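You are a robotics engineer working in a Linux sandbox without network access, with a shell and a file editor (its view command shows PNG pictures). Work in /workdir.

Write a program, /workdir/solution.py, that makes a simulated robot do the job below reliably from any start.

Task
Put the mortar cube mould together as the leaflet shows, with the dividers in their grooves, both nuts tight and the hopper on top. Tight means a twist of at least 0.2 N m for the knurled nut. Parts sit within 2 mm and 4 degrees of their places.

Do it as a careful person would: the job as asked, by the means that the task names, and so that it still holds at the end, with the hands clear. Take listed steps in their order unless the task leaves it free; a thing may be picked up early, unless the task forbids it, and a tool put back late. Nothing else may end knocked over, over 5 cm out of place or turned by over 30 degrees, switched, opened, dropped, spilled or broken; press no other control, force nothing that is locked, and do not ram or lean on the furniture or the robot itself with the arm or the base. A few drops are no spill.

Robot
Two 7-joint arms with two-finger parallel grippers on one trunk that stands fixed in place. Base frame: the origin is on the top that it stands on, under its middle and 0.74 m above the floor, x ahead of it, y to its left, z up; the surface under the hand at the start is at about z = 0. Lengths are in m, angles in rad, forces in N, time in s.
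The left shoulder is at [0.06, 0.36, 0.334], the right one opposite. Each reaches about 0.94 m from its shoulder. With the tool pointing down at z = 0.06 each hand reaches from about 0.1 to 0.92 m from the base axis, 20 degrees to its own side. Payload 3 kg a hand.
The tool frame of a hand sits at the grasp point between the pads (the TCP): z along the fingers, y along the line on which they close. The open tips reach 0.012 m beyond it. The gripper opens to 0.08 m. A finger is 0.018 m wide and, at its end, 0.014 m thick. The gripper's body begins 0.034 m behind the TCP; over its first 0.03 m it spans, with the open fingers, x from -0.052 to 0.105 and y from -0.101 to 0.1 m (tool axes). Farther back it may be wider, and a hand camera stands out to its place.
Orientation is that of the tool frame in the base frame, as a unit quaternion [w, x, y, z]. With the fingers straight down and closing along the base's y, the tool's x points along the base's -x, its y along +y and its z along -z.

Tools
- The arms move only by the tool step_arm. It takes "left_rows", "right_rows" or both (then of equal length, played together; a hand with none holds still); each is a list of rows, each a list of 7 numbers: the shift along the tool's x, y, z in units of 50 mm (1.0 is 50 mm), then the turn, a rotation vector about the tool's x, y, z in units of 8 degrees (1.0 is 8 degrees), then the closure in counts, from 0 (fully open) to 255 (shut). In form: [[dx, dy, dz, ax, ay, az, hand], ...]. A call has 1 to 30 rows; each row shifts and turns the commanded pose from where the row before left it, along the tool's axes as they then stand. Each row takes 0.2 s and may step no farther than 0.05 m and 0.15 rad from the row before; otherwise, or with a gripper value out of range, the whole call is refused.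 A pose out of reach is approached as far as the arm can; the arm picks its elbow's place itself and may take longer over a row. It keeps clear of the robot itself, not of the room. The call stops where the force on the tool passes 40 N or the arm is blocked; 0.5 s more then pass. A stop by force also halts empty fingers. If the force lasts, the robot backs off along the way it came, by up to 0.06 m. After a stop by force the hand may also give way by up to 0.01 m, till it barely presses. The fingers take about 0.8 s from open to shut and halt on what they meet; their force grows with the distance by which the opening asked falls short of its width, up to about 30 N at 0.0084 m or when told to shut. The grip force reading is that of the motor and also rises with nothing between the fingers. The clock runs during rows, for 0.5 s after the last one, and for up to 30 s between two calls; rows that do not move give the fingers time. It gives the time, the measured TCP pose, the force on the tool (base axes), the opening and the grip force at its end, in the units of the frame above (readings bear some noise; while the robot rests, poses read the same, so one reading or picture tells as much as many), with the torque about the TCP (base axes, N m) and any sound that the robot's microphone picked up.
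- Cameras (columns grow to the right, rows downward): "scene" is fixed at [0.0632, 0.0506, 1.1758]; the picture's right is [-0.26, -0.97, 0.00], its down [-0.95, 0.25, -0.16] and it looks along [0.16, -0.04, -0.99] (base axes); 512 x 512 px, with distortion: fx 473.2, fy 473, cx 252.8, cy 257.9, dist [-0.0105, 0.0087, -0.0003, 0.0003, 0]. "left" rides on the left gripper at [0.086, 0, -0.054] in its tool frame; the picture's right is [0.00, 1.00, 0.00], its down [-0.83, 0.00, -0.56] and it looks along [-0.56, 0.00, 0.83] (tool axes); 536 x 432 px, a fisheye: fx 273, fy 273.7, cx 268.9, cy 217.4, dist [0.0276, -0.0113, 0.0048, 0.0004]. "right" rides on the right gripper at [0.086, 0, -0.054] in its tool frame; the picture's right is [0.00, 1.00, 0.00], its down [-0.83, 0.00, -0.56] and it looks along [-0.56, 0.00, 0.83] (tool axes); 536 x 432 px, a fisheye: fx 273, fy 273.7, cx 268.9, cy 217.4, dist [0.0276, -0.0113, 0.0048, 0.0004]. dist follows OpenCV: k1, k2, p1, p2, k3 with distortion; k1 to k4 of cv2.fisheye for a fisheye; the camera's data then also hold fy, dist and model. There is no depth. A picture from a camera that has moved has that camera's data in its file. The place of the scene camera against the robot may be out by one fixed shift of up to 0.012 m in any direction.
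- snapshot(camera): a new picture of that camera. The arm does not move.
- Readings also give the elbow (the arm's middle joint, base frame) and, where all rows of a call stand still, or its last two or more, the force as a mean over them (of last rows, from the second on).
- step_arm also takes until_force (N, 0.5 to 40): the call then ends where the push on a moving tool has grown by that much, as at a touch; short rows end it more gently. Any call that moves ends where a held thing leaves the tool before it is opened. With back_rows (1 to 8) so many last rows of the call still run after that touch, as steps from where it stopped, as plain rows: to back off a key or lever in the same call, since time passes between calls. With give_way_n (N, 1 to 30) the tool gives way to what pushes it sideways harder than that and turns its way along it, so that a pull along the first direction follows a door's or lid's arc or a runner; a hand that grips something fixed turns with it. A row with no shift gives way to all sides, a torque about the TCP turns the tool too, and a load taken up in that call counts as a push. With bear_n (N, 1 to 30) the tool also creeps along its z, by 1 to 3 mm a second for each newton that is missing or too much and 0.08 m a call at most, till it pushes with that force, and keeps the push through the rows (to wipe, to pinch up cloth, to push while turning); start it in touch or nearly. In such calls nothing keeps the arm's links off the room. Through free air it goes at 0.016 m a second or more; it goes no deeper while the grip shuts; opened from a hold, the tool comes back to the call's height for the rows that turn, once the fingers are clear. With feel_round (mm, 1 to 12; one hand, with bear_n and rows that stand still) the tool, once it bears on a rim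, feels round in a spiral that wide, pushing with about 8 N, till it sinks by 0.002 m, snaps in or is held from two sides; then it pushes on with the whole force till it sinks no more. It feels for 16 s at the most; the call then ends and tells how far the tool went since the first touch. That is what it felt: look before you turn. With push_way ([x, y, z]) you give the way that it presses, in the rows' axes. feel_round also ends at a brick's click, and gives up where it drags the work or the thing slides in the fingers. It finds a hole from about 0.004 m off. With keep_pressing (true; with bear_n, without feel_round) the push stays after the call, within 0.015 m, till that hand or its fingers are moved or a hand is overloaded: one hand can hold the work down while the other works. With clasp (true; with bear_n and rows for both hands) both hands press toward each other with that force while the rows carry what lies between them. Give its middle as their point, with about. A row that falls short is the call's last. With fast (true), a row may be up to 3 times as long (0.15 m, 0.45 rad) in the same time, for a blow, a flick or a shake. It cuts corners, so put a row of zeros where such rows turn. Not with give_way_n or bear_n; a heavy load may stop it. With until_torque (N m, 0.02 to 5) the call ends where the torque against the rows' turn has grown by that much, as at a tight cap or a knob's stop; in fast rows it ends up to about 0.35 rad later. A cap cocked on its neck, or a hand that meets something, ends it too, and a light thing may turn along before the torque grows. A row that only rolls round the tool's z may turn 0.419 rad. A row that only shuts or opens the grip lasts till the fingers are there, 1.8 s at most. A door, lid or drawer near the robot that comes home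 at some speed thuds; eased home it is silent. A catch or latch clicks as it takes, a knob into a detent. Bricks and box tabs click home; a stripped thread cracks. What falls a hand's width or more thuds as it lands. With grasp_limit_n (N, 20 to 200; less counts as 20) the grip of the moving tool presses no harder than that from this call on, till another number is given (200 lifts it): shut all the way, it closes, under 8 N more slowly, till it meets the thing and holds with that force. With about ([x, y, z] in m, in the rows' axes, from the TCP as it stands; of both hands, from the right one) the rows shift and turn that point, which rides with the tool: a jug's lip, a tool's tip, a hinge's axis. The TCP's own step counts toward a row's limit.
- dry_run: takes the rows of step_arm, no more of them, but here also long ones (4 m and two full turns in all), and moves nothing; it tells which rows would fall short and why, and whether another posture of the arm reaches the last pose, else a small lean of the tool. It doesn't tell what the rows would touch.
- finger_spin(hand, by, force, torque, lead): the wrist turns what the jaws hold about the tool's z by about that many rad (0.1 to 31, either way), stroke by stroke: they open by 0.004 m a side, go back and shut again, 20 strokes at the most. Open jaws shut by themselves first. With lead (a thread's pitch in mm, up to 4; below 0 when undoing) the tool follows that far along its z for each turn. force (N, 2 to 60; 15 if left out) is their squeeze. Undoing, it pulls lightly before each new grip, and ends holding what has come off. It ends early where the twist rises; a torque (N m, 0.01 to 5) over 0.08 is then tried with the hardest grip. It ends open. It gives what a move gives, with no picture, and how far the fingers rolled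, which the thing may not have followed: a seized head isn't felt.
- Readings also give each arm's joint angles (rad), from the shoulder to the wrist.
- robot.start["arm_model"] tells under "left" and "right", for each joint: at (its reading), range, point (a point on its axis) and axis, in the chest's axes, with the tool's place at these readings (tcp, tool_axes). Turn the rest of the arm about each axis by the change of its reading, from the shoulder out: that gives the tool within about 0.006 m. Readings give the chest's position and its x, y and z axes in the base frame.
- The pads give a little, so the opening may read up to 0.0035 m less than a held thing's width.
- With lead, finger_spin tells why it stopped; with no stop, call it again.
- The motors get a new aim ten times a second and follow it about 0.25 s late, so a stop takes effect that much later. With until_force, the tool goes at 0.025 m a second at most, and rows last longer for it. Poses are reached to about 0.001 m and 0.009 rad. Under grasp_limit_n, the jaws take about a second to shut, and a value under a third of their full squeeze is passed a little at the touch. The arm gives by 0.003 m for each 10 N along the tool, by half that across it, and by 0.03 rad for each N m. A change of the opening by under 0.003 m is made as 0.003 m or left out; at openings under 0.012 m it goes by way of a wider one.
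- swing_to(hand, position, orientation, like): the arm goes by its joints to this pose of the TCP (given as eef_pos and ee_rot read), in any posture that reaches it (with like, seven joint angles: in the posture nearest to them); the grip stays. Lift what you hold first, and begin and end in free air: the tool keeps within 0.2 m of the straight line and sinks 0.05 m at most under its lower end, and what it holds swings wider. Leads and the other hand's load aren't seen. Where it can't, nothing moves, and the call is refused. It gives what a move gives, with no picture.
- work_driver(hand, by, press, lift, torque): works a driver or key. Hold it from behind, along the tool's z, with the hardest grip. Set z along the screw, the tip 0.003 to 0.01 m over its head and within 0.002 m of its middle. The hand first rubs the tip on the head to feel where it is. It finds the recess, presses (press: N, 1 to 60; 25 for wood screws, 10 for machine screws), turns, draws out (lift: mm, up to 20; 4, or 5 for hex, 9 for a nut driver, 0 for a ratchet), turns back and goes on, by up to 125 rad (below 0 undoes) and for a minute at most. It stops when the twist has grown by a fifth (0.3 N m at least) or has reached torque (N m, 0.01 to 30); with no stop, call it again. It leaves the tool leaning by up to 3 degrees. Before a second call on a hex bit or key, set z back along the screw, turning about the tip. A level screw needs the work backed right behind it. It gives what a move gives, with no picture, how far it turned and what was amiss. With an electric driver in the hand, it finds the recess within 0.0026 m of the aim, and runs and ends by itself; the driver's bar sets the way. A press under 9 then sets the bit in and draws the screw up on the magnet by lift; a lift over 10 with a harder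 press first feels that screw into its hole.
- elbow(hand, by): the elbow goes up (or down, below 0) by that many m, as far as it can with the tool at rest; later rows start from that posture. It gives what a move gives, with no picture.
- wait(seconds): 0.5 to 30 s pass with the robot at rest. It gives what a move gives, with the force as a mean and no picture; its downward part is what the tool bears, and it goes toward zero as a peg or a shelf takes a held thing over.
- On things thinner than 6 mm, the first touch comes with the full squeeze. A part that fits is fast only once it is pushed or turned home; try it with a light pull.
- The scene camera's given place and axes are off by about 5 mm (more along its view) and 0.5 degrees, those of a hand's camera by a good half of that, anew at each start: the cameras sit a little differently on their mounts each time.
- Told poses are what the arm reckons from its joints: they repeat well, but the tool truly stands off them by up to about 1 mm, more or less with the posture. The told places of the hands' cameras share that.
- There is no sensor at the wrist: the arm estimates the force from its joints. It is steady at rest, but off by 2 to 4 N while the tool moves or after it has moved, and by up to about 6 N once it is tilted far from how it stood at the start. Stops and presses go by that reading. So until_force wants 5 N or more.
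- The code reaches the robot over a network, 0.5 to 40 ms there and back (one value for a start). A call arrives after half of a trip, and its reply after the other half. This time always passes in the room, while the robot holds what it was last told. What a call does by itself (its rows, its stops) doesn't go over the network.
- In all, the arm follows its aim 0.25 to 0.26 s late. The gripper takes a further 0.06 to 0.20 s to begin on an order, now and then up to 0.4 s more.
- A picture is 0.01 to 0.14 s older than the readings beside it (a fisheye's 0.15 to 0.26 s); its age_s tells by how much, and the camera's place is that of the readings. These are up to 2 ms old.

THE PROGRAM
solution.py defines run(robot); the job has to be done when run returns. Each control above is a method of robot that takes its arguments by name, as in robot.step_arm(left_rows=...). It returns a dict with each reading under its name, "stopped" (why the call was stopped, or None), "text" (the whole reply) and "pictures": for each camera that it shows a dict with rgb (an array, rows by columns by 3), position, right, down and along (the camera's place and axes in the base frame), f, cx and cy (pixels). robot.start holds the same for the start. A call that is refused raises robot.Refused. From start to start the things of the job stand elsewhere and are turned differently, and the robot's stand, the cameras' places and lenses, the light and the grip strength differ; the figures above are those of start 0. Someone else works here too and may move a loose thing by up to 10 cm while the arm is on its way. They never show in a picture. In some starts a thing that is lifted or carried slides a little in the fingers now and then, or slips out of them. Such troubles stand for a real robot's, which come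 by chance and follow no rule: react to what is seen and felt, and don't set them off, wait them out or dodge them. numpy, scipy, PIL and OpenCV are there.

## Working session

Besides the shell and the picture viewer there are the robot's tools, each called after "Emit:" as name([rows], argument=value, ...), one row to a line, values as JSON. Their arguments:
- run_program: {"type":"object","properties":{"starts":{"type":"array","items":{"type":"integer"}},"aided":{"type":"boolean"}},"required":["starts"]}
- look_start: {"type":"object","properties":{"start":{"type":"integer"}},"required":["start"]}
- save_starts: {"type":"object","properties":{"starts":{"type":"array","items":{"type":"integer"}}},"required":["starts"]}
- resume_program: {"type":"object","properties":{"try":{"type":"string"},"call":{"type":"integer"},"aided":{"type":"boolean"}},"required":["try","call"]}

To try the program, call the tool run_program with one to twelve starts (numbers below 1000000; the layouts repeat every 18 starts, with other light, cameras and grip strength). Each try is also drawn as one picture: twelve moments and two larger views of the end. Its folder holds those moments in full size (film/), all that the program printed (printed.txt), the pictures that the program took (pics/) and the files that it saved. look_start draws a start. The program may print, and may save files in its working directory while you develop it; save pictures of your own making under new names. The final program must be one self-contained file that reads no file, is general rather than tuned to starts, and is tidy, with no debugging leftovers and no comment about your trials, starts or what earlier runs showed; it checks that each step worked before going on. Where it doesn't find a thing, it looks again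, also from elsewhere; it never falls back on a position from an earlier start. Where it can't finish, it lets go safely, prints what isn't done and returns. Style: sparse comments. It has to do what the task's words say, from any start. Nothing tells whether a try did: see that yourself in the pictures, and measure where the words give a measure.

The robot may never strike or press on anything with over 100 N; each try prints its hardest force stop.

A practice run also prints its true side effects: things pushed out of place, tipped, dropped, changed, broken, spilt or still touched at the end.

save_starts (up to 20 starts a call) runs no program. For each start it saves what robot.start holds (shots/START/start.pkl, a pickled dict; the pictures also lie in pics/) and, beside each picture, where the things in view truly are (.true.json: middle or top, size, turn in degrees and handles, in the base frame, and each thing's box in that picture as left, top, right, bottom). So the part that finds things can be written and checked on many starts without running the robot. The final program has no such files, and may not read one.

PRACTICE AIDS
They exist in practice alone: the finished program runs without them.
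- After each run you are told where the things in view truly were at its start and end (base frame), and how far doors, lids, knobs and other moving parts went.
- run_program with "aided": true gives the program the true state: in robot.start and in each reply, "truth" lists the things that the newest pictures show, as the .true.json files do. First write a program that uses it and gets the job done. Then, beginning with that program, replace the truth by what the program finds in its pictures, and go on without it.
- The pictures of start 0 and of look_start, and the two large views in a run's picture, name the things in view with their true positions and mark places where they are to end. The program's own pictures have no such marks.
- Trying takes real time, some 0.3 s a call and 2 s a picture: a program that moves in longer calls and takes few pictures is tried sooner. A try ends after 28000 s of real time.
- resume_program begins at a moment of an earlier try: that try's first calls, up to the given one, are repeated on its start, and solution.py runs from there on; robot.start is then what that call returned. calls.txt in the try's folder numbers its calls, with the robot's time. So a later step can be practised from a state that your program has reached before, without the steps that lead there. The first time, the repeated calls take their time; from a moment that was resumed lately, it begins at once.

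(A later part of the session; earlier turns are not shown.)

```bash
cd /workdir && cat src/c_view.py; cat tmp/see.py; cat tmp/z.py; cat exp/dev.py
```

```text
# ---------------------------------------------------------------- pictures and edge fitting

class Thing:
    """A shape at a pose: in the base frame, or in the tool frame of the hand that holds it."""

    def __init__(self, kind, pose, shape=None):
        self.kind, self.pose = kind, pose
        self.shape = shape or SHAPES[kind]
        self.hand = None
        self.seat = None
        self.astray = self.lost = self.tight = False
        self.need = 0.42

    @property
    def xy(self):
        return self.pose[:2, 3]

    def step(self, v):
        """Shifts it and turns it about its own origin, along the axes in which its pose is given."""
        self.pose = frame(self.pose[:3, 3] + v[:3], rot(v[3:]) @ self.pose[:3, :3])


def finger_boxes(opening, margin=0.0):
    fingers = Shape()
    for s in (1, -1):
        for x, y0, y1, z0, z1 in FINGER:
            inner = opening / MM / 2 + y0 - (margin if y0 else 0)
            fingers.box((-x - margin, x + margin), (s * inner, s * (opening / MM / 2 + y1 + margin)),
                        (z0, z1 + margin))
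    return fingers.boxes


def hand_boxes(opening):
    return np.concatenate([finger_boxes(opening), HAND])


class View:
    """A hand camera's picture, its fisheye lens and what of the robot is in the way."""

    def __init__(self, picture, arm, balls):
        self.rgb = np.asarray(picture["rgb"]).astype(np.float32)
        self.smooth = cv2.GaussianBlur(np.sqrt(self.rgb + 8) * 20, (0, 0), 0.6)
        self.focal = np.array([picture["f"], picture.get("fy", picture["f"])])
        self.centre = np.array([picture["cx"], picture["cy"]])
        self.dist = np.array(picture.get("dist", np.zeros(4)), float)
        u, _, vt = np.linalg.svd(np.array([picture["right"], picture["down"], picture["along"]]).T)
        self.told = frame(picture["position"], u @ vt)
        self.trim, self.bench, self.tool, self.opening = arm.trim, arm.bench, arm.pose, arm.opening
        self.tools = {arm: arm.pose, arm.other: arm.other.pose}
        self.free = self._free_pixels(balls)

    @property
    def pose(self):
        return self.told @ self.trim

    @property
    def eye(self):
        return self.pose[:3, 3]

    def _free_pixels(self, balls):
        h, w = self.rgb.shape[:2]
        free = np.zeros((h, w), np.uint8)
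        free[3:-3, 3:-3] = 1
        v, u = np.mgrid[:h, :w]
        free[np.hypot(u - w / 2, v - h / 2) > 0.535 * w] = 0
        sight = apply(inv(self.pose), balls[:, :3])
        for uv, z, d, r in zip(self.project(balls[:, :3]), sight[:, 2], np.linalg.norm(sight, axis=1), balls[:, 3]):
            if z > 0.15 * d and d > r:
                cv2.circle(free, (int(uv[0]), int(uv[1])), int(1.12 * self.focal[0] * np.arcsin(r / d)), 0, -1)
        return free

    def project(self, P):
        C, k = apply(inv(self.pose), P), self.dist
        r = np.hypot(C[..., 0], C[..., 1]) + 1e-12
        a = np.minimum(np.arctan2(r, C[..., 2]), 1.6)
        b = a * a
        xy = C[..., :2] * (a * (1 + b * (k[0] + b * (k[1] + b * (k[2] + b * k[3])))) / r)[..., None]
        return xy * self.focal + self.centre

    def shows(self, P, uv=None):
        """Which points fall on the picture with no part of the robot before them."""
        uv = self.project(P) if uv is None else uv
        h, w = self.free.shape
        u, v = np.clip(uv[:, 0], 0, w - 1).astype(int), np.clip(uv[:, 1], 0, h - 1).astype(int)
        ok = self.free[v, u] > 0
        if ok.any():
            boxes = np.concatenate([finger_boxes(self.opening, 1.5), PALM])
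            ok[ok] = ~hidden_by(boxes, self.tool, self.eye, P[ok], 0)
        return ok

    def sample(self, uv, image=None):
        image = self.smooth if image is None else image
        return cv2.remap(image, uv.astype(np.float32), None, cv2.INTER_CUBIC, borderMode=cv2.BORDER_REPLICATE)

    def place(self, thing):
        return self.tools[thing.hand] @ thing.pose if thing.hand else thing.pose


EDGE_FLOOR = 2.0


class Edges:
    """The edges of a thing that a view should show, and the picture's steps across them."""

    STEP = 0.5

    def __init__(self, view, thing, others=(), reach=4.0, crowd=2.5):
        self.view, self.thing = view, thing
        T, shape = view.place(thing), thing.shape
        local = shape.outline_from(apply(inv(T), view.eye))
        P = apply(T, local)
        uv = view.project(P)
        keep = np.flatnonzero(view.shows(P, uv))
        for other in [thing] + [o for o in others if o is not thing]:
            if len(keep):
                shrink = 0.25 * MM if other is thing else 0.1 * MM
                keep = keep[~hidden_by(other.shape.boxes, view.place(other), view.eye, P[keep], shrink)]
        along = (view.project(P[keep] + shape.tangents[keep] @ T[:3, :3].T * 1e-4) - uv[keep]) * 1e4
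        length = np.linalg.norm(along, axis=1) * shape.spacing * MM
        along = unit(along)
        normal = along[:, ::-1] * (1, -1)
        good = length > 0.25
        if len(keep) > 1 and crowd:
            i, j = cKDTree(uv[keep]).query_pairs(crowd + min(np.median(length), 6) / 2, output_type="ndarray").T
            gap = uv[keep][j] - uv[keep][i]
            ids = shape.edge_ids[keep]
            across = np.abs((gap * normal[i]).sum(1))
            close = (ids[i] != ids[j]) & (np.abs((along[i] * along[j]).sum(1)) > 0.9) & (across < crowd) & (across > 0.7)
            good[i[close]] = good[j[close]] = False
        self.index = keep[good]
        self.local, self.uv, self.normal = local[self.index], uv[self.index], normal[good]
        self.length = np.minimum(length[good], 4.0)
        self.leeway = np.clip(0.5 * MM * view.focal[0] / np.linalg.norm(P[self.index] - view.eye, axis=1), 1, 2)
        self.offsets = np.arange(-reach - 1, reach + 1.01, self.STEP)
        self.strength = np.zeros((len(self.index), len(self.offsets)))
        if len(self.index):
            across = self.uv[:, None] + self.offsets[None, :, None] * self.normal[:, None]
            colour = sum(view.sample(across + s * along[good][:, None]) for s in (-1.2, 0, 1.2)) / 3
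            slope = np.gradient(colour, self.STEP, axis=1)
            grey = slope.mean(2, keepdims=True)
            self.strength = np.sqrt(grey[..., 0] ** 2 + 3 * ((slope - grey) ** 2).mean(2))

    def __len__(self):
        return len(self.index)

    def jacobian(self):
        """Shift of each point across its edge, per step of the thing and of the camera."""
        view, T = self.view, self.view.place(self.thing)
        P = apply(T, self.local)
        grad = np.stack([((view.project(P + e * 1e-5) - self.uv) * self.normal).sum(1) for e in np.eye(3)], 1) * 1e5
        R = self.thing.pose[:3, :3]
        own, cam = grad @ T[:3, :3] @ R.T, grad @ view.pose[:3, :3]
        return (np.c_[own, np.cross(self.local @ R.T, own)],
                -np.c_[cam, np.cross(apply(inv(view.pose), P), cam)])

    def peaks(self, count=3):
        s = self.strength
        a, b, c = s[:, :-2], s[:, 1:-1], s[:, 2:]
        height = np.where((b > a) & (b >= c) & (b > EDGE_FLOOR), b, 0)
        best = np.argsort(-height, axis=1)[:, :count]
        at = self.offsets[1:-1] + self.STEP * 0.5 * (a - c) / np.minimum(a - 2 * b + c, -1e-6)
        return np.take_along_axis(at, best, 1), np.take_along_axis(height, best, 1)

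    def found(self):
        at, height = self.peaks()
        return ((np.abs(at) < self.leeway[:, None]) & (height > 1.3 * EDGE_FLOOR)).any(1)


def support(views, thing, others=()):
    """The share of a thing's edges that the views show in place, and their length in pixels.

    The edges that fix it along each axis on which it may have moved count apart, and the worst share is given."""
    edges = [e for e in (Edges(view, thing, others, 2.5) for view in views) if len(e)]
    if not edges:
        return 0.0, 0.0
    length, found = np.concatenate([e.length for e in edges]), np.concatenate([e.found() for e in edges])
    pull = unit(np.concatenate([e.jacobian()[0][:, :3] for e in edges]))
    weight = length[:, None] * (pull[:, ::2] if thing.hand else pull @ thing.pose[:3, :3]) ** 2
    return ((found @ weight + 8 * np.average(found, weights=length)) / (weight.sum(0) + 8)).min(), length.sum()


def search(views, thing, others, steps, reach):
    """Moves a thing by the one of the steps (six numbers each) that lays it on most edges."""
    score = np.zeros(len(steps))
    for view in views:
        e = Edges(view, thing, others, reach)
        if not len(e):
            continue
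        rows = np.arange(len(e))[::max(1, len(e) // 250)]
        s = e.strength[rows]
        s = s / (s + 6)
        s = s - cv2.blur(s, (13, 1))
        s = cv2.blur(s, (3, 1))
        s[:, [0, -1]] = 0
        at = (steps @ e.jacobian()[0][rows].T - e.offsets[0]) / e.STEP
        at = np.clip(np.rint(at), 0, len(e.offsets) - 1).astype(int)
        score += s[np.arange(len(rows)), at] @ e.length[rows] * len(e) / len(rows)
    size = np.linalg.norm(steps / (np.abs(steps).max(0) + 1e-9), axis=1)
    thing.step(steps[np.argmax(score * (1 - 0.03 * size ** 2) - 1e-6 * size)])


def grid(*axes):
    """All steps within (range, pitch) on each of six axes; None keeps an axis still."""
    lines = [np.arange(-round(a[0] / a[1]), round(a[0] / a[1]) + 1) * a[1] if a else [0.0] for a in axes]
    return np.stack(np.meshgrid(*lines, indexing="ij"), -1).reshape(-1, 6)


def fit(views, free, others=(), trim_sigma=None, widths=(2.5, 1.5, 1.0)):
    """Lays the edges of things on the pictures' edges; free lists (thing, six standard deviations).

    With trim_sigma, the mount of the views' camera is fitted as well. Returns the covariance."""
    sigma = np.concatenate([s for _, s in free] + [np.zeros(6) if trim_sigma is None else trim_sigma])
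    prior = 1 / np.maximum(sigma, 1e-9) ** 2
    scene = list(others) + [t for t, _ in free if t not in others]
    moved = np.zeros(len(sigma))
    H = np.diag(prior)
    for width in widths:
        rows = []
        for view, (k, (thing, _)) in itertools.product(views, enumerate(free)):
            e = Edges(view, thing, scene, 1.5 * width + 1)
            if len(e):
                J = np.zeros((len(e), len(sigma)))
                J[:, 6 * k:6 * k + 6], J[:, -6:] = e.jacobian()
                rows.append((J, *e.peaks(), e.length / 6))
        if not rows:
            break
        J, at, height, length = (np.concatenate(part) for part in zip(*rows))
        step = np.zeros(len(sigma))
        for scale in width * np.array([1, 1, 0.8, 0.8, 0.6, 0.6, 0.6]):
            miss = at - (J @ step)[:, None]
            weight = height / (height + 6) / (1 + (miss / scale) ** 2) ** 2
            pick = np.arange(len(J)), np.argmax(weight, axis=1)
            w = weight[pick] * length
            H = J.T @ (J * w[:, None]) + np.diag(prior)
            step = np.linalg.solve(H, J.T @ (w * at[pick]) - prior * moved)
        moved += step
        for k, (thing, _) in enumerate(free):
            thing.step(step[6 * k:6 * k + 6])
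        if trim_sigma is not None:
            views[0].trim[:] = views[0].trim @ nudge(step[-6:])
    return np.linalg.inv(H)
# see.py run scale cols n n n ... : snapshots with the world model laid over
exec(open('/workdir/exp/dev.py').read())
def world(run,n,arms):
    tr,ts=pickle.load(open(f'{run}/w{n:03d}.pkl','rb')); out=[]
    for h in arms: arms[h].trim[:],arms[h].bench[:]=tr[h]
    for k,p,h,s,*_ in ts:
        t=Thing(k,p); t.seat=s; t.hand=h and arms[h]; out.append(t)
    return out
if __name__=='__main__':
    run=glob.glob('/workdir/runs/'+sys.argv[1])[0]; arms=fake_arms(int(run.split('start')[1])); ims=[]
    for n in map(int,sys.argv[4:]):
        things=world(run,n,arms); v=load(f'{run}/s{n:03d}.pkl',arms)
        ims.append(overlay(v,[t for t in things if not t.hand or t.hand.hand==v.hand],float(sys.argv[2])))
    sheet(ims,int(sys.argv[3]))
# z.py run scale cols x0 y0 x1 y1 snaps.. : crops, without and with the model
exec(open('/workdir/tmp/see.py').read().split("if __name__")[0])
run='/workdir/runs/'+sys.argv[1]; arms=fake_arms(int(run.split('start')[1])); sc=float(sys.argv[2]); crop=list(map(int,sys.argv[4:8])); ims=[]
for n in sys.argv[8:]:
    k=abs(int(n)); things=world(run,k,arms); v=load(f'{run}/s{k:03d}.pkl',arms)
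    ims.append(overlay(v,[] if n[0]=='-' else [t for t in things if not t.hand or t.hand.hand==v.hand],sc,crop))
sheet(ims,int(sys.argv[3]))
import pickle,glob,sys,os,time
def _src(*fs):
    for f in fs: exec(compile(open('/workdir/'+f).read(),f,'exec'),globals())
_src(*[f[len('/workdir/'):] for f in sorted(glob.glob('/workdir/src/*.py'))])
np.set_printoptions(suppress=True,linewidth=200,precision=2)
def tool_of(rd,h):
    q=rd[h+'_ee_rot']; return frame(rd[h+'_eef_pos'],Rotation.from_quat([*q[1:],q[0]]).as_matrix())
class Fake:
    class Refused(Exception): pass
    def __init__(s,n=0): s.start=pickle.load(open(f'/workdir/shots/{n%18}/start.pkl','rb'))
def fake_arms(n=0,robot=None):
    robot=robot or Fake(n); rd=dict(robot.start); arms={h:Arm(robot,rd,h) for h in HANDS}
    arms['left'].other,arms['right'].other=arms['right'],arms['left']; return arms
def load(f,arms):
    p=pickle.load(open(f,'rb')); h=p['cam']; a=arms[h]; a.readings.update(p['read'])
    a.robot.wait=lambda seconds:{}
    a.robot.snapshot=lambda camera:{'pictures':{h:p}}
    v=a.look(); v.name=os.path.basename(f); v.hand=h; v.truth=p.get('truth'); v.read=p['read']; return v
def overlay(v,things,sc=2,crop=None,others=None):
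    im=v.rgb.astype(np.uint8)[...,::-1].copy(); im[v.free==0]//=2
    im=cv2.resize(im,None,fx=sc,fy=sc,interpolation=cv2.INTER_CUBIC)
    for t in things:
        e=Edges(v,t,others or things,2.5)
        if not len(e): continue
        at,hh=e.peaks(); ok=((np.abs(at)<1)&(hh>1.3*EDGE_FLOOR)).any(1)
        for uv,o in zip(e.uv,ok):
            cv2.circle(im,tuple(np.rint(((uv+.5)*sc-.5)*4).astype(int)),2 if sc<2 else 3,(0,255,0) if o else (255,0,255),-1,cv2.LINE_AA,2)
    if crop: im=im[int(crop[1]*sc):int(crop[3]*sc),int(crop[0]*sc):int(crop[2]*sc)]
    return im[::-1,::-1]
def sheet(ims,cols,out='/workdir/tmp/m.png'):
    H=max(i.shape[0] for i in ims);W=max(i.shape[1] for i in ims)
    ims=[cv2.copyMakeBorder(np.ascontiguousarray(i),0,H-i.shape[0],0,W-i.shape[1],0) for i in ims]
    while len(ims)%cols: ims.append(np.zeros_like(ims[0]))
    cv2.imwrite(out,np.vstack([np.hstack(ims[r:r+cols]) for r in range(0,len(ims),cols)]))
import json
KIND={'mould base':'base','mould middle wall':'middle wall','mould side wall':'side wall','mould divider':'divider','clamp bar':'clamp bar','filling hopper':'hopper','knurled nut':'nut'}
def things_from(lst):
    out={}
    for t in lst:
        k=KIND[t['name']]; yaw=t['yaw']+(90 if k in('divider','clamp bar') else 0)
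        out[(k,tuple(t['centre']))]=Thing(k,flat(*t['centre'][:2],t['foot_top_z'][0],yaw*DEG))
    return list(out.values())
def truth_of(n):
    return things_from([t for c in ('scene','left','right') for t in json.load(open(f'/workdir/shots/{n%18}/pics/000_{c}.true.json'))['things']])
def rundir(n): return f'/workdir/runs/00{5 if n<6 else 6}_start{n}'
def views_of(n):
    arms=fake_arms(n); return [load(f,arms) for f in sorted(glob.glob(rundir(n)+'/s*.pkl'))]
```

```bash
cd /workdir && sed -n 95,190p src/a_geom.py; grep -n "def feel" -A32 src/c_viewfind.py; grep -n '"nut"' src/c_view*.py src/d_arm.py src/e_robot.py; grep -n "^##" runs/032_start56/log.txt | tail -60
```

```text
HALF_TURN = flat(0, 0, 0, np.pi)
DOWN = frame(R=np.diag([-1.0, 1.0, -1.0]))


def pitched(a):
    return frame(R=rot((0, a, 0)))


class Shape:
    """Boxes (for sight lines and clearance) and edges (for fitting) of a rigid thing, given in mm."""

    def __init__(self, spacing=2.0):
        self.spacing = spacing
        self.boxes = np.zeros((0, 2, 3))
        self.points = np.zeros((0, 3))
        self.tangents = np.zeros((0, 3))
        self.edge_ids = np.zeros(0, int)
        self.radii = np.zeros(0)
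        self.hull = None

    def bounds(self):
        return self.extent() if self.hull is None else self.hull

    def extent(self):
        return np.array([[self.boxes[:, 0].min(0), self.boxes[:, 1].max(0)]])

    def middle(self):
        return self.extent()[0].mean(0)

    def join(self, other, T):
        """Takes in another shape whose frame T lies square to this one's."""
        self.boxes = np.concatenate([self.boxes, np.sort(apply(T, other.boxes), axis=1)])
        self.points = np.vstack([self.points, apply(T, other.points)])
        self.tangents = np.vstack([self.tangents, other.tangents @ T[:3, :3].T])
        self.edge_ids = np.r_[self.edge_ids, other.edge_ids + self.edge_ids.max(initial=-1) + 1]
        self.radii = np.r_[self.radii, other.radii]

    def box(self, x, y, z):
        corners = np.sort(np.array([x, y, z], float).T, axis=0) * MM
        self.boxes = np.concatenate([self.boxes, corners[None]])

    def _add(self, points, tangents, radius=0.0):
        n = len(points)
        self.points = np.vstack([self.points, points * MM])
        self.tangents = np.vstack([self.tangents, unit(np.broadcast_to(tangents, (n, 3)))])
        self.edge_ids = np.r_[self.edge_ids, np.full(n, self.edge_ids.max(initial=-1) + 1)]
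        self.radii = np.r_[self.radii, np.full(n, radius * MM)]

    def line(self, a, b, radius=0.0):
        a, b = np.array(a, float), np.array(b, float)
        n = max(1, int(np.linalg.norm(b - a) / self.spacing - 0.37))
        self._add(a + np.outer((np.arange(n) + 1) / (n + 1), b - a), b - a, radius)

    def loop(self, outline, z):
        for a, b in zip(outline, outline[1:] + outline[:1]):
            self.line((*a, z), (*b, z))

    def prism(self, outline, z0, z1):
        self.loop(outline, z0)
        self.loop(outline, z1)
        for p in outline:
            self.line((*p, z0), (*p, z1))

    def ring(self, x, y, z, r):
        n = max(14, int(2 * np.pi * r / self.spacing))
        a = np.arange(n) * 2 * np.pi / n
        self._add(np.c_[x + r * np.cos(a), y + r * np.sin(a), np.full(n, z)],
                  np.c_[-np.sin(a), np.cos(a), np.zeros(n)])

    def rod(self, x, y, z0, z1, r):
        for side in (r, -r):
            self.line((x, y, z0), (x, y, z1), side)

    def outline_from(self, eye):
        """Edge points, with those of round rods moved to the outline seen from eye."""
        sight = self.points - eye
        return self.points + self.radii[:, None] * unit(np.cross(self.tangents, sight))


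def rectangle(a, b):
    return [(a, b), (-a, b), (-a, -b), (a, -b)]


def hidden_by(boxes, T, eye, P, shrink=0.25 * MM):
    """Which points lie behind one of the boxes, whose frame is T."""
    back = inv(T)
    e = apply(back, eye)
    d = (apply(back, P) - e).T
    d = (1 / np.where(np.abs(d) < 1e-9, 1e-9, d)).astype(np.float32)
    low, high = (boxes[:, 0] + shrink - e).astype(np.float32), (boxes[:, 1] - shrink - e).astype(np.float32)
    near, far = 0, 1
    for k in range(3):
        t0, t1 = low[:, k, None] * d[k], high[:, k, None] * d[k]
        near, far = np.maximum(near, np.minimum(t0, t1)), np.minimum(far, np.maximum(t0, t1))
    return (near < far).any(0)
225:def feel(view, thing, others):
226-    """Finds how a held thing lies in the fingers, where it may have slid down or swung; returns the support."""
227-    sigma = IN_HAND * (1, 1, 1, 6 if thing.kind == "hopper" else 1, 1, 1)
228-    size = np.abs(thing.shape.bounds()).max()
229-    slides = np.concatenate([np.outer(np.arange(1.5, 16, 0.3) * MM, np.r_[way, 0, 0, 0])
230-                             for way in (unit(-view.tool[2, :3] * (1, 0, 1)), (0, 0, 1))])
231-    wide = grid((4 * MM, 0.3 * MM), None, (4.5 * MM, 0.3 * MM), None, (3 * DEG, max(0.4 * DEG, 0.3 * MM / size)), None)
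232-    trials = [(thing.pose, None, 0), (thing.pose, wide * (0.8, 1, 0.5, 1, 0.4, 1), 0.1), (thing.pose, slides, 0.12)]
233-    trials += [(frame((0, 0, slide * MM)) @ pitched(swing * DEG) @ thing.pose, wide, 0.32)
234-               for swing in (2, -2, 6, -6, 11, -11, 17, -17, 24, -24) for slide in (2, 9)]
235-    best = (-1, None, 0)
236-    for thing.pose, steps, doubt in trials:
237-        if best[0] > 0.82 - doubt:
238-            break
239-        if steps is not None:
240-            search([view], thing, others, steps, 50 if steps is slides else 26)
241-        fit([view], [(thing, sigma)], others)
242-        share = support([view], thing, others)[0]
243-        best = max(best, (share - doubt, thing.pose, share), key=lambda trial: trial[0])
244-    thing.pose = best[1]
245-    return best[2]
src/c_viewfind.py:25:         "clamp bar": ("red", 18, (68, 10), None, 10), "nut": ("brass", 17, (11, 11), None, 12),
src/c_viewfind.py:105:KIT = {"leaflet": 1, "base": 1, "hopper": 1, "rack": 2, "wall": 3, "clamp bar": 2, "nut": 2, "divider": 8}
src/c_viewfind.py:126:    turn = 0 if thing.kind == "nut" and tilt_of(thing.pose) < 0.5 else turn
src/c_viewhunt.py:5:MATERIALS = {"middle wall": "bright steel", "side wall": "bright steel", "divider": "bright brass", "nut": "brass",
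66:## label None base yaw 73
67:## c60 plan middle wall left 2.9 from [31 156] grasp [0 0] pitch 10 skew 0 seat [0 0] cpu 2
101:## c87 TROUBLE Slid('the middle wall has slid in the fingers')
103:## c88 plan middle wall left 0.0 from [-7 0] grasp [-0 -0] pitch 10 skew 0 seat [0 0] cpu 0
129:## seated middle wall  [0.1 -0.3 0.7][0.0 0.2 -0.0] [0.84 774.73]
130:## c103 plan side wall left 0.7 from [140 -190] grasp [0 0] pitch -10 skew 0 seat [0 -54] cpu 2
175:## seated side wall  [0.3 0.1 0.8][-0.2 0.2 0.0] [0.81 691.60]
176:## c133 plan side wall right 0.7 from [179 225] grasp [24 0] pitch -10 skew 0 seat [0 54] cpu 3
223:## seated side wall  [-0.1 -0.1 0.6][-0.1 0.1 -0.0] [0.99 790.98]
224:## c165 plan divider left 1.0 from [367 -222] grasp [0 0] pitch 0 skew 0 seat [24 27] cpu 15
271:## seated divider  [0.8 0.2 0.0][-0.0 0.2 0.1] [0.66 170.05]
272:## c197 plan divider left 0.0 from [371 -260] grasp [0 0] pitch 0 skew 0 seat [-24 27] cpu 0
315:## seated divider  [0.6 0.2 0.2][-0.0 0.0 -0.2] [0.50 170.68]
316:## c225 plan divider left 1.0 from [360 -147] grasp [0 0] pitch 0 skew 0 seat [-72 27] cpu 8
367:## seated divider  [-0.0 0.5 -0.0][-0.1 0.2 0.0] [0.63 168.80]
368:## c258 plan divider left 0.0 from [364 -184] grasp [0 0] pitch 0 skew 0 seat [72 27] cpu 0
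391:## c274 TROUBLE Slid('the divider has slid in the fingers')
393:## c275 plan divider left 0.0 from [-1 -0] grasp [-1 0] pitch 0 skew 0 seat [72 27] cpu 0
418:## seated divider  [-0.2 0.7 -0.0][-0.1 0.1 -0.0] [0.76 159.63]
419:## c289 plan divider right 1.1 from [242 250] grasp [0 0] pitch 0 skew 0 seat [-72 -27] cpu 4
466:## seated divider  [-0.1 0.1 -0.1][-0.1 -0.2 0.8] [0.94 171.79]
467:## c321 plan divider right 1.5 from [242 288] grasp [0 0] pitch -10 skew 0 seat [24 -27] cpu 4
513:## seated divider  [-0.1 0.3 0.2][-0.0 0.1 -0.1] [0.84 171.41]
514:## c352 plan divider right 2.6 from [242 327] grasp [0 0] pitch -20 skew 0 seat [72 -27] cpu 6
566:## seated divider  [0.8 -0.4 -0.2][0.1 0.0 -0.1] [0.91 149.31]
567:## c386 plan divider right 1.7 from [243 364] grasp [0 0] pitch -20 skew 0 seat [-24 -27] cpu 3
631:## seated divider  [0.3 0.0 0.1][0.0 0.2 -0.3] [0.85 164.58]
632:## c426 plan clamp bar left 0.9 from [534 375] grasp [0 0] pitch 0 skew 0 seat [98 0] cpu 2
644:## c435 TROUBLE Missing('the clamp bar is not where it was')
661:## hunt clamp bar s114+5 [503.6 417.6 0.0][0.0 -0.0 -82.0] up [-0.00 0.00 1.00] 0.85 cpu 5
662:## c451 plan clamp bar left 0.9 from [504 418] grasp [0 0] pitch 0 skew 0 seat [98 0] cpu 1
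705:## seated clamp bar  [0.3 -0.1 0.2][0.0 -0.0 0.1] [0.97 556.49]
706:## c479 plan clamp bar right 0.9 from [423 330] grasp [0 0] pitch 0 skew 0 seat [-98 0] cpu 2
754:## seated clamp bar  [0.4 0.2 0.4][-0.1 -0.1 -0.0] [0.98 555.71]
755:## c512 plan nut left 0.0 from [441 405] grasp [0 0] pitch 0 skew 0 seat [98 0] cpu 1
802:## seated nut  [-0.3 -0.1 0.5][-0.0 -0.4 -0.0] [0.58 267.43]
905:## c622 tighten None cpu 3
906:## c622 plan nut right 0.9 from [365 247] grasp [0 0] pitch 20 skew 0 seat [-98 0] cpu 1
928:## c639 TROUBLE Missing('the nut slipped out of the fingers')
949:## hunt nut s152+5 [363.1 249.2 5.5][-1.5 -41.2 -3.9] up [0.66 0.00 0.75] 0.72 cpu 3
950:## c659 plan nut right 1.9 from [363 249] grasp [0 0] pitch 0 skew 0 to [360.0 280.0 0.0][0.0 0.0 -45.0] cpu 2
983:## c684 plan nut right 0.0 from [359 281] grasp [0 0] pitch 0 skew 0 seat [-98 0] cpu 1
1039:## c718 TROUBLE Slid('the nut has slid in the fingers')
1041:## c719 plan nut right 0.0 from [3 -0] grasp [2 3] pitch 2 skew 0 seat [-98 0] cpu 0
1111:## c758 TROUBLE Trouble('the nut does not go in')
1113:## c759 plan nut None cpu 0
1114:## c759 TROUBLE Trouble('no way to move the nut')
1115:## c759 plan nut None cpu 0
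1116:## c759 TROUBLE Trouble('no way to move the nut')
1117:## c759 plan nut None cpu 0
1118:## c759 TROUBLE Trouble('no way to move the nut')
1119:## c759 plan nut None cpu 0
1120:## c759 TROUBLE Trouble('no way to move the nut')
1121:## c759 plan nut None cpu 0
1127:## c764 end
```

```bash
cd /workdir && export OMP_NUM_THREADS=1 && python tmp/z.py 032_start56 4 2 190 220 350 400 -168 168 -175 175
```

```text
(no output)
```

View /workdir/tmp/m.png

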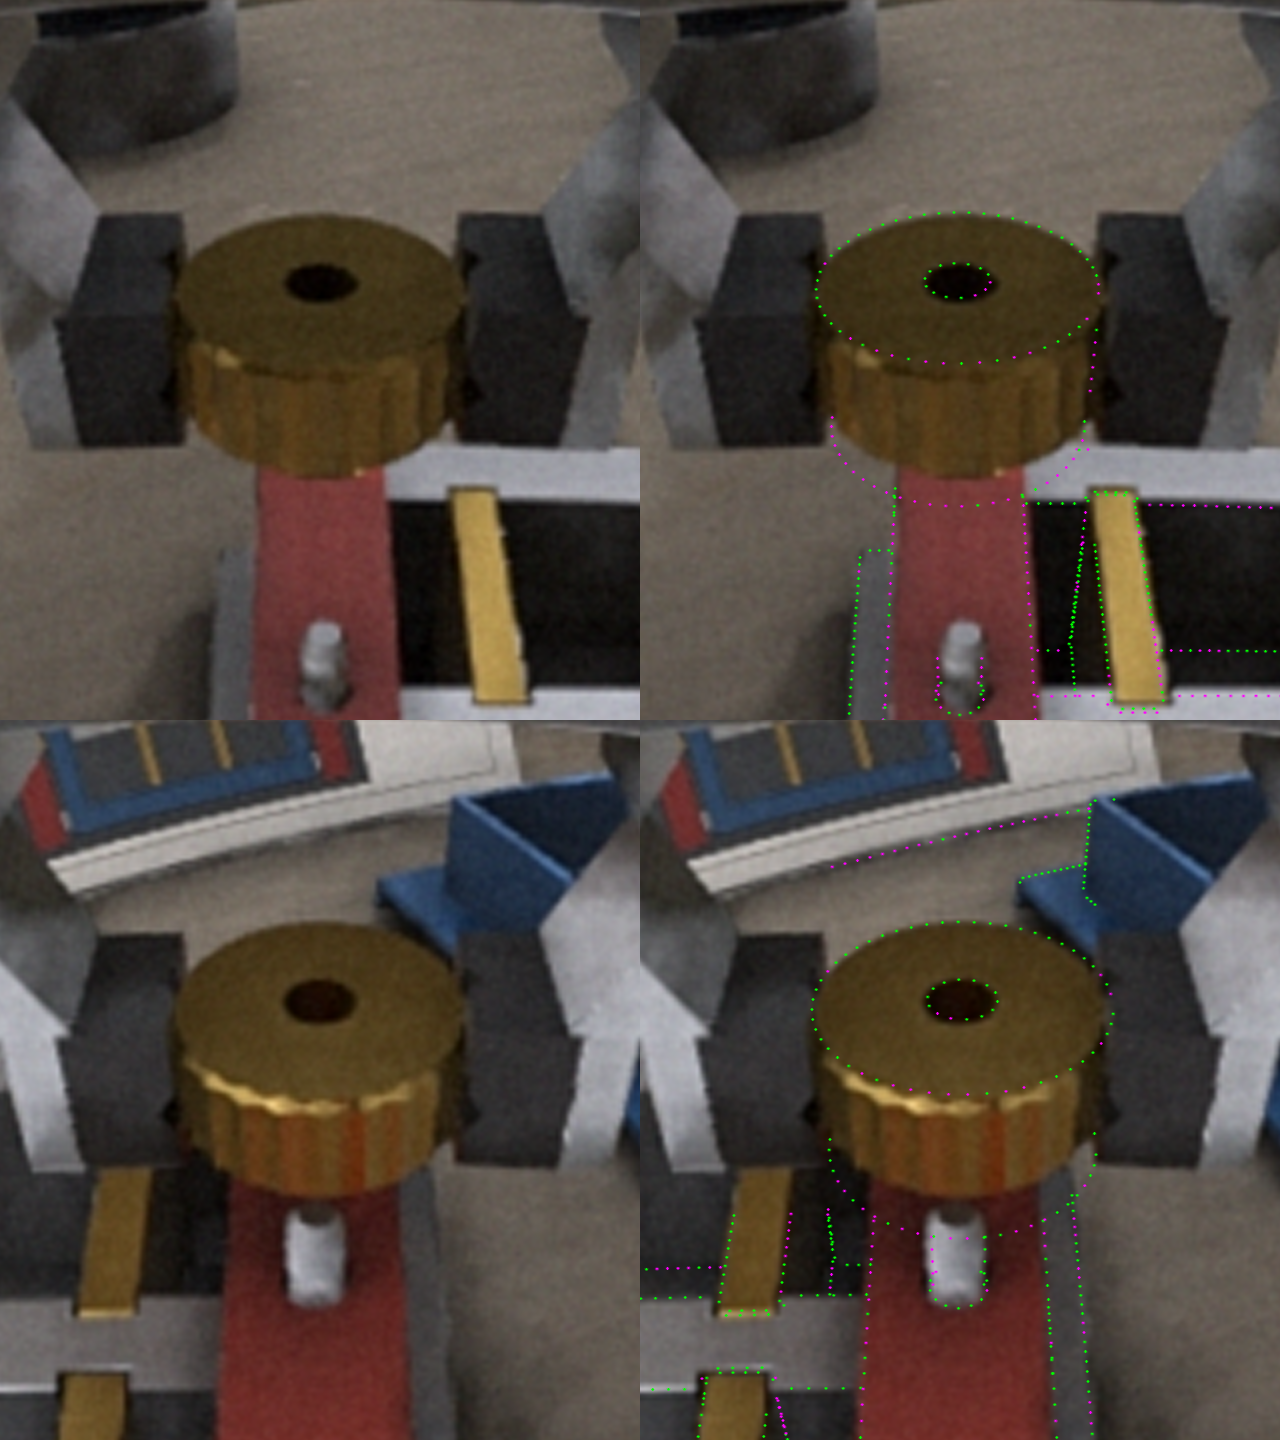

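```bash
cd /workdir && export OMP_NUM_THREADS=1 && sed -n 983,1112p runs/032_start56/log.txt | cut -c1-170; grep -n "IN_HAND =" src/*.py; grep -n "ON_BENCH =" src/*.py
```

```text
## c684 plan nut right 0.0 from [359 281] grasp [0 0] pitch 0 skew 0 seat [-98 0] cpu 1
c685 945s swing_to r n=0  p=[358.8 280.9 100.6] F=[-0.4 0.4 -0.3] Tz=0.11 w=0.047 J=[1.18 0.77 -0.06 1.54 0.05 0.84 0.32] dq=0.01
c686 946s wait r n=0 seconds=0.5 p=[358.8 280.8 100.4] F=[-0.4 0.2 0.0] Tz=0.13 w=0.047
snap s164 right
# confirm nut  [359.3 280.8 -0.3][0.0 0.0 0.0] [0.75 212.22]
c688 949s step_arm r n=3 until_force=10 p=[358.7 280.6 36.6] F=[0.4 -0.4 0.0] Tz=0.23 w=0.047
c689 950s wait r n=0 seconds=0.5 p=[358.7 280.5 36.7] F=[0.5 -0.5 -0.2] Tz=0.24 w=0.047
snap s165 right
# confirm nut  [359.7 281.4 -0.3][0.0 0.0 0.0] [0.74 296.46]
c691 951s step_arm r n=1 until_force=10 p=[359.2 281.0 14.1] F=[1.4 0.2 1.5] Tz=0.27 w=0.047
c692 952s wait r n=0 seconds=0.5 p=[359.2 280.9 14.4] F=[1.4 0.1 1.3] Tz=0.26 w=0.047
snap s166 right
# confirm nut  [359.7 281.5 -0.3][0.0 0.0 0.0] [0.76 331.36]
c694 954s step_arm r n=1  p=[359.2 280.9 14.4] F=[1.5 0.1 1.4] Tz=0.24 w=0.0262
c695 954s wait r n=0 seconds=0.5 p=[359.2 280.9 14.4] F=[1.1 0.1 1.5] Tz=0.26 w=0.0262
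snap s167 right
# feel nut [-0.6 0.2 -0.0][0.0 -0.1 -0.0] 0.80
c697 956s step_arm r n=4  p=[359.6 280.7 99.7] F=[-1.7 1.0 -0.6] Tz=-0.12 w=0.0262
c698 960s swing_to r n=0  p=[354.3 -24.9 126.1] F=[0.6 0.2 -0.7] Tz=-0.07 w=0.0262 J=[0.82 0.10 0.02 2.58 -0.01 0.46 -1.98] dq=0.05
c699 961s wait r n=0 seconds=0.5 p=[354.3 -24.9 126.0] F=[0.7 0.1 -0.7] Tz=-0.07 w=0.0262
snap s168 right
# feel nut [-0.2 0.0 0.0][0.0 -0.2 -0.0] 0.68
# sight [0.88 4476.77] [383.2 69.1 0.5][-0.0 0.2 72.8] seat off [0.0 0.0 0.0][0.0 0.0 0.0]
# part in seat frame [-0.3 0.6 45.7][-0.0 -0.2 -0.4]
c701 962s step_arm r n=1 until_force=10 p=[354.6 -24.7 102.0] F=[0.5 -0.5 -0.8] Tz=0.17 w=0.0262
c702 963s wait r n=0 seconds=0.5 p=[354.5 -24.7 101.8] F=[0.9 -0.6 -1.0] Tz=0.16 w=0.0262
snap s169 right
# feel nut [-0.2 -0.0 -0.1][0.0 -0.2 -0.0] 0.80
# sight [0.90 4565.24] [383.2 68.9 0.7][0.0 0.3 72.8] seat off [0.0 0.0 0.0][0.0 0.0 0.0]
# part in seat frame [0.0 0.2 21.4][-0.0 -0.3 0.0]
c704 964s step_arm r n=1 until_force=10 p=[354.3 -24.8 94.7] F=[2.1 -0.5 -1.6] Tz=0.04 w=0.0262
c705 965s wait r n=0 seconds=0.5 p=[354.3 -24.8 94.9] F=[2.2 -0.5 -1.7] Tz=0.05 w=0.0262
snap s170 right
# feel nut [-0.4 0.2 -0.3][0.0 -0.2 -0.0] 0.88
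# sight [0.84 4395.37] [382.8 69.1 0.6][0.2 0.3 72.8] seat off [0.0 0.0 0.0][0.0 0.0 0.0]
# part in seat frame [-0.1 0.4 14.9][-0.1 -0.1 0.1]
c707 967s step_arm r n=4 until_force=7 p=[354.3 -24.3 90.4] F=[2.1 -0.2 0.2] Tz=0.05 w=0.0262 | stopped in row 4 (right hand): touch
c708 968s step_arm r n=1  p=[354.3 -24.5 94.1] F=[2.2 -0.5 -0.9] Tz=-0.08 w=0.0262
c709 968s wait r n=0 seconds=0.5 p=[354.3 -24.4 94.2] F=[2.1 -0.6 -0.8] Tz=-0.1 w=0.0262
snap s171 right
# feel nut [-0.0 0.4 -0.3][0.1 -0.3 0.0] 0.89
# sight [0.82 4399.08] [382.8 69.0 0.5][0.2 0.3 72.8] seat off [0.0 0.0 0.0][0.0 0.0 0.0]
# part in seat frame [-0.1 0.2 14.4][-0.0 -0.2 0.1]
c711 970s step_arm r n=4 until_force=7 p=[354.5 -24.4 90.1] F=[2.0 0.4 -1.7] Tz=-0.03 w=0.0262 | stopped in row 4 (right hand): touch
c712 971s step_arm r n=1  p=[354.3 -24.6 94.2] F=[1.5 -0.6 -2.5] Tz=-0.08 w=0.0262
c713 972s wait r n=0 seconds=0.5 p=[354.4 -24.5 94.2] F=[1.5 -0.5 -2.7] Tz=-0.09 w=0.0262
snap s172 right
# feel nut [-0.0 0.1 -0.7][0.1 -0.4 0.0] 0.74
# sight [0.86 4381.32] [382.9 69.1 0.5][0.1 0.3 72.7] seat off [0.0 0.0 0.0][0.0 0.0 0.0]
# part in seat frame [-0.3 -0.0 14.7][0.1 0.2 -0.3]
c715 974s step_arm r n=4 until_force=7 p=[354.9 -24.9 89.0] F=[1.9 -0.2 -1.0] Tz=-0.07 w=0.0258 | stopped in row 4 (right hand): touch
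c716 974s step_arm r n=1  p=[355.1 -24.6 93.3] F=[1.1 -1.5 -1.4] Tz=-0.02 w=0.0258
c717 975s wait r n=0 seconds=0.5 p=[355.0 -24.5 93.4] F=[1.2 -1.3 -1.4] Tz=0.0 w=0.0258
snap s173 right
# feel nut [3.6 -0.4 -2.9][0.0 -1.8 0.0] 0.78
# part in seat frame Slid('the nut has slid in the fingers')
## c718 TROUBLE Slid('the nut has slid in the fingers')
c719 976s step_arm r n=2  p=[355.5 -24.7 125.7] F=[0.9 -1.0 -2.6] Tz=0.18 w=0.0258
## c719 plan nut right 0.0 from [3 -0] grasp [2 3] pitch 2 skew 0 seat [-98 0] cpu 0
c720 981s swing_to r n=0  p=[357.3 -25.8 122.7] F=[-0.2 -1.1 -0.5] Tz=0.09 w=0.0258 J=[0.86 0.11 -0.02 2.57 0.07 0.47 1.07] dq=0.06
c721 982s wait r n=0 seconds=0.5 p=[357.2 -25.8 122.5] F=[-0.5 -0.8 -0.8] Tz=0.1 w=0.0258
snap s174 right
# feel nut [1.0 0.3 -1.0][0.0 -1.0 0.0] 0.78
# sight [0.88 4444.36] [383.0 68.9 0.6][-0.3 -0.2 72.6] seat off [0.0 0.0 0.0][0.0 0.0 0.0]
# part in seat frame [0.1 -0.2 46.3][0.5 -0.4 0.3]
c723 984s step_arm r n=1 until_force=10 p=[357.7 -26.2 97.0] F=[0.2 -1.1 0.1] Tz=0.09 w=0.0258
c724 985s wait r n=0 seconds=0.5 p=[357.7 -26.2 97.2] F=[-0.1 -1.3 0.2] Tz=0.08 w=0.0258
snap s175 right
# feel nut [1.3 0.5 -1.0][0.0 -1.2 0.0] 0.80
# sight [0.84 3994.40] [383.0 69.3 0.5][-0.2 -0.2 72.7] seat off [0.0 0.0 0.0][0.0 0.0 0.0]
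# part in seat frame [0.3 -0.3 21.3][-0.1 -0.3 -0.1]
c726 986s step_arm r n=1 until_force=10 p=[357.8 -25.7 90.5] F=[0.2 -0.3 0.4] Tz=0.05 w=0.0258
c727 987s wait r n=0 seconds=0.5 p=[357.7 -25.8 90.5] F=[0.0 0.1 0.3] Tz=0.04 w=0.0258
snap s176 right
# feel nut [1.3 0.6 -1.0][0.0 -1.3 0.0] 0.87
# sight [0.84 3942.23] [382.9 69.4 0.6][-0.1 -0.2 72.7] seat off [0.0 0.0 0.0][0.0 0.0 0.0]
# part in seat frame [-0.1 -0.1 14.6][0.1 0.1 -0.1]
c729 988s step_arm r n=4 until_force=7 p=[357.7 -25.8 90.4] F=[-0.2 -0.5 -0.9] Tz=0.06 w=0.0258 | stopped in row 3 (right hand): touch
c730 989s step_arm r n=1  p=[357.7 -25.8 90.4] F=[-0.3 -0.7 -0.7] Tz=0.05 w=0.0258
c731 990s wait r n=0 seconds=0.5 p=[357.7 -25.8 90.4] F=[-0.2 -0.6 -0.9] Tz=0.08 w=0.0258
snap s177 right
# feel nut [1.1 0.6 -1.0][0.0 -1.3 0.0] 0.88
# sight [0.85 3937.96] [382.9 69.4 0.5][-0.1 -0.2 72.7] seat off [0.0 0.0 0.0][0.0 0.0 0.0]
# part in seat frame [0.0 -0.0 14.6][0.1 0.1 -0.1]
c733 991s step_arm r n=4 until_force=7 p=[357.7 -25.7 90.4] F=[0.4 -0.1 -0.9] Tz=0.07 w=0.0258 | stopped in row 3 (right hand): touch
c734 992s step_arm r n=1  p=[358.1 -26.2 90.4] F=[-0.1 0.9 -1.3] Tz=0.06 w=0.0258
c735 993s wait r n=0 seconds=0.5 p=[358.0 -26.2 90.4] F=[0.1 0.5 -0.6] Tz=0.04 w=0.0258
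snap s178 right
# feel nut [1.0 0.5 -1.0][0.0 -1.3 0.0] 0.91
# sight [0.84 3914.45] [382.9 69.2 0.5][-0.1 -0.2 72.8] seat off [0.0 0.0 0.0][0.0 0.0 0.0]
# part in seat frame [0.5 0.0 14.5][0.0 -0.2 0.2]
c737 994s step_arm r n=4 until_force=7 p=[358.0 -26.1 90.4] F=[0.4 0.6 -0.3] Tz=-0.03 w=0.0258 | stopped in row 3 (right hand): touch
c738 995s step_arm r n=1  p=[356.8 -26.2 90.2] F=[0.7 0.2 -0.6] Tz=0.0 w=0.0258
c739 996s wait r n=0 seconds=0.5 p=[356.8 -26.1 90.2] F=[0.4 0.3 -0.4] Tz=-0.01 w=0.0258
snap s179 right
# feel nut [1.1 0.5 -0.8][0.0 -1.3 0.0] 0.89
# sight [0.86 3859.48] [382.7 69.3 0.4][-0.1 -0.2 72.7] seat off [0.0 0.0 0.0][0.0 0.0 0.0]
# part in seat frame [-0.0 -0.8 14.3][0.1 -0.3 0.3]
c741 997s step_arm r n=4 until_force=7 p=[357.1 -25.3 90.2] F=[-0.1 0.0 0.5] Tz=-0.03 w=0.0258 | stopped in row 3 (right hand): touch
c742 998s step_arm r n=1  p=[358.0 -26.4 90.1] F=[-1.7 0.1 -0.2] Tz=-0.03 w=0.0258
c743 998s wait r n=0 seconds=0.5 p=[358.0 -26.4 90.1] F=[-1.4 0.0 -0.2] Tz=-0.04 w=0.0258
snap s180 right
# feel nut [0.4 0.5 -1.0][0.0 -1.3 0.0] 0.84
# sight [0.86 3914.38] [383.1 69.3 0.8][-0.1 -0.2 72.7] seat off [0.0 0.0 0.0][0.0 0.0 0.0]
# part in seat frame [0.9 0.2 14.0][0.1 0.3 -0.2]
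c745 1000s step_arm r n=4 until_force=7 p=[358.0 -26.4 90.0] F=[-0.9 -0.3 -0.8] Tz=0.04 w=0.0258 | stopped in row 3 (right hand): touch
c746 1000s step_arm r n=1  p=[358.0 -26.3 90.0] F=[-0.6 -0.2 -0.5] Tz=0.02 w=0.0258
c747 1001s wait r n=0 seconds=0.5 p=[358.0 -26.3 90.0] F=[-0.7 -0.1 -0.5] Tz=0.02 w=0.0258
snap s181 right
# feel nut [0.1 0.4 -1.0][0.0 -1.3 0.0] 0.95
# sight [0.87 3918.98] [383.1 69.2 0.8][-0.1 -0.2 72.7] seat off [0.0 0.0 0.0][0.0 0.0 0.0]
# part in seat frame [1.1 0.4 13.9][0.0 0.3 -0.2]
c749 1003s step_arm r n=4 until_force=7 p=[357.8 -25.6 90.0] F=[-0.2 -0.8 -0.4] Tz=-0.06 w=0.0258 | stopped in row 3 (right hand): touch
c750 1003s step_arm r n=1  p=[358.0 -25.3 90.0] F=[-0.1 -0.3 -0.3] Tz=0.05 w=0.0258
c751 1004s wait r n=0 seconds=0.5 p=[357.9 -25.4 90.0] F=[-0.3 -0.2 -0.2] Tz=0.05 w=0.0258
snap s182 right
# feel nut [0.4 0.1 -0.7][0.0 -1.2 0.0] 0.85
# sight [0.84 3925.01] [382.8 69.0 0.4][-0.2 -0.2 72.7] seat off [0.0 0.0 0.0][0.0 0.0 0.0]
# part in seat frame [0.5 0.7 13.9][-0.4 -0.3 0.2]
c753 1006s step_arm r n=4 until_force=7 p=[357.3 -25.2 90.0] F=[0.1 -0.6 0.1] Tz=0.08 w=0.0258 | stopped in row 3 (right hand): touch
c754 1006s step_arm r n=1  p=[354.6 -25.0 89.9] F=[-1.2 0.0 0.3] Tz=0.14 w=0.0258
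c755 1008s wait r n=0 seconds=0.5 p=[354.8 -24.8 90.0] F=[-1.3 -0.2 0.5] Tz=0.11 w=0.0258
snap s183 right
# feel nut [0.3 0.2 -0.6][0.0 -1.2 0.0] 0.87
# sight [0.87 4075.08] [382.8 69.1 0.5][-0.2 -0.2 72.7] seat off [0.0 0.0 0.0][0.0 0.0 0.0]
# part in seat frame [-1.5 -1.6 13.7][0.2 -0.1 0.1]
c757 1009s step_arm r n=5 until_force=7 p=[354.9 -24.8 90.0] F=[-0.7 -0.2 0.5] Tz=0.13 w=0.0258 | stopped in row 3 (right hand): touch
c758 1009s step_arm r n=1  p=[359.3 -25.7 89.9] F=[0.0 0.6 1.1] Tz=0.17 w=0.0258
## c758 TROUBLE Trouble('the nut does not go in')
c759 1010s step_arm r n=2  p=[359.0 -26.0 122.5] F=[0.4 1.4 -1.4] Tz=0.23 w=0.0258
src/c_viewfind.py:222:IN_HAND = np.array([1 * MM, 0.6 * MM, 0.6 * MM, 0.3 * DEG, 0.5 * DEG, 0.3 * DEG])
src/c_viewfind.py:107:ON_BENCH = np.array([6 * MM, 6 * MM, 0, 0, 0, 4 * DEG])
```

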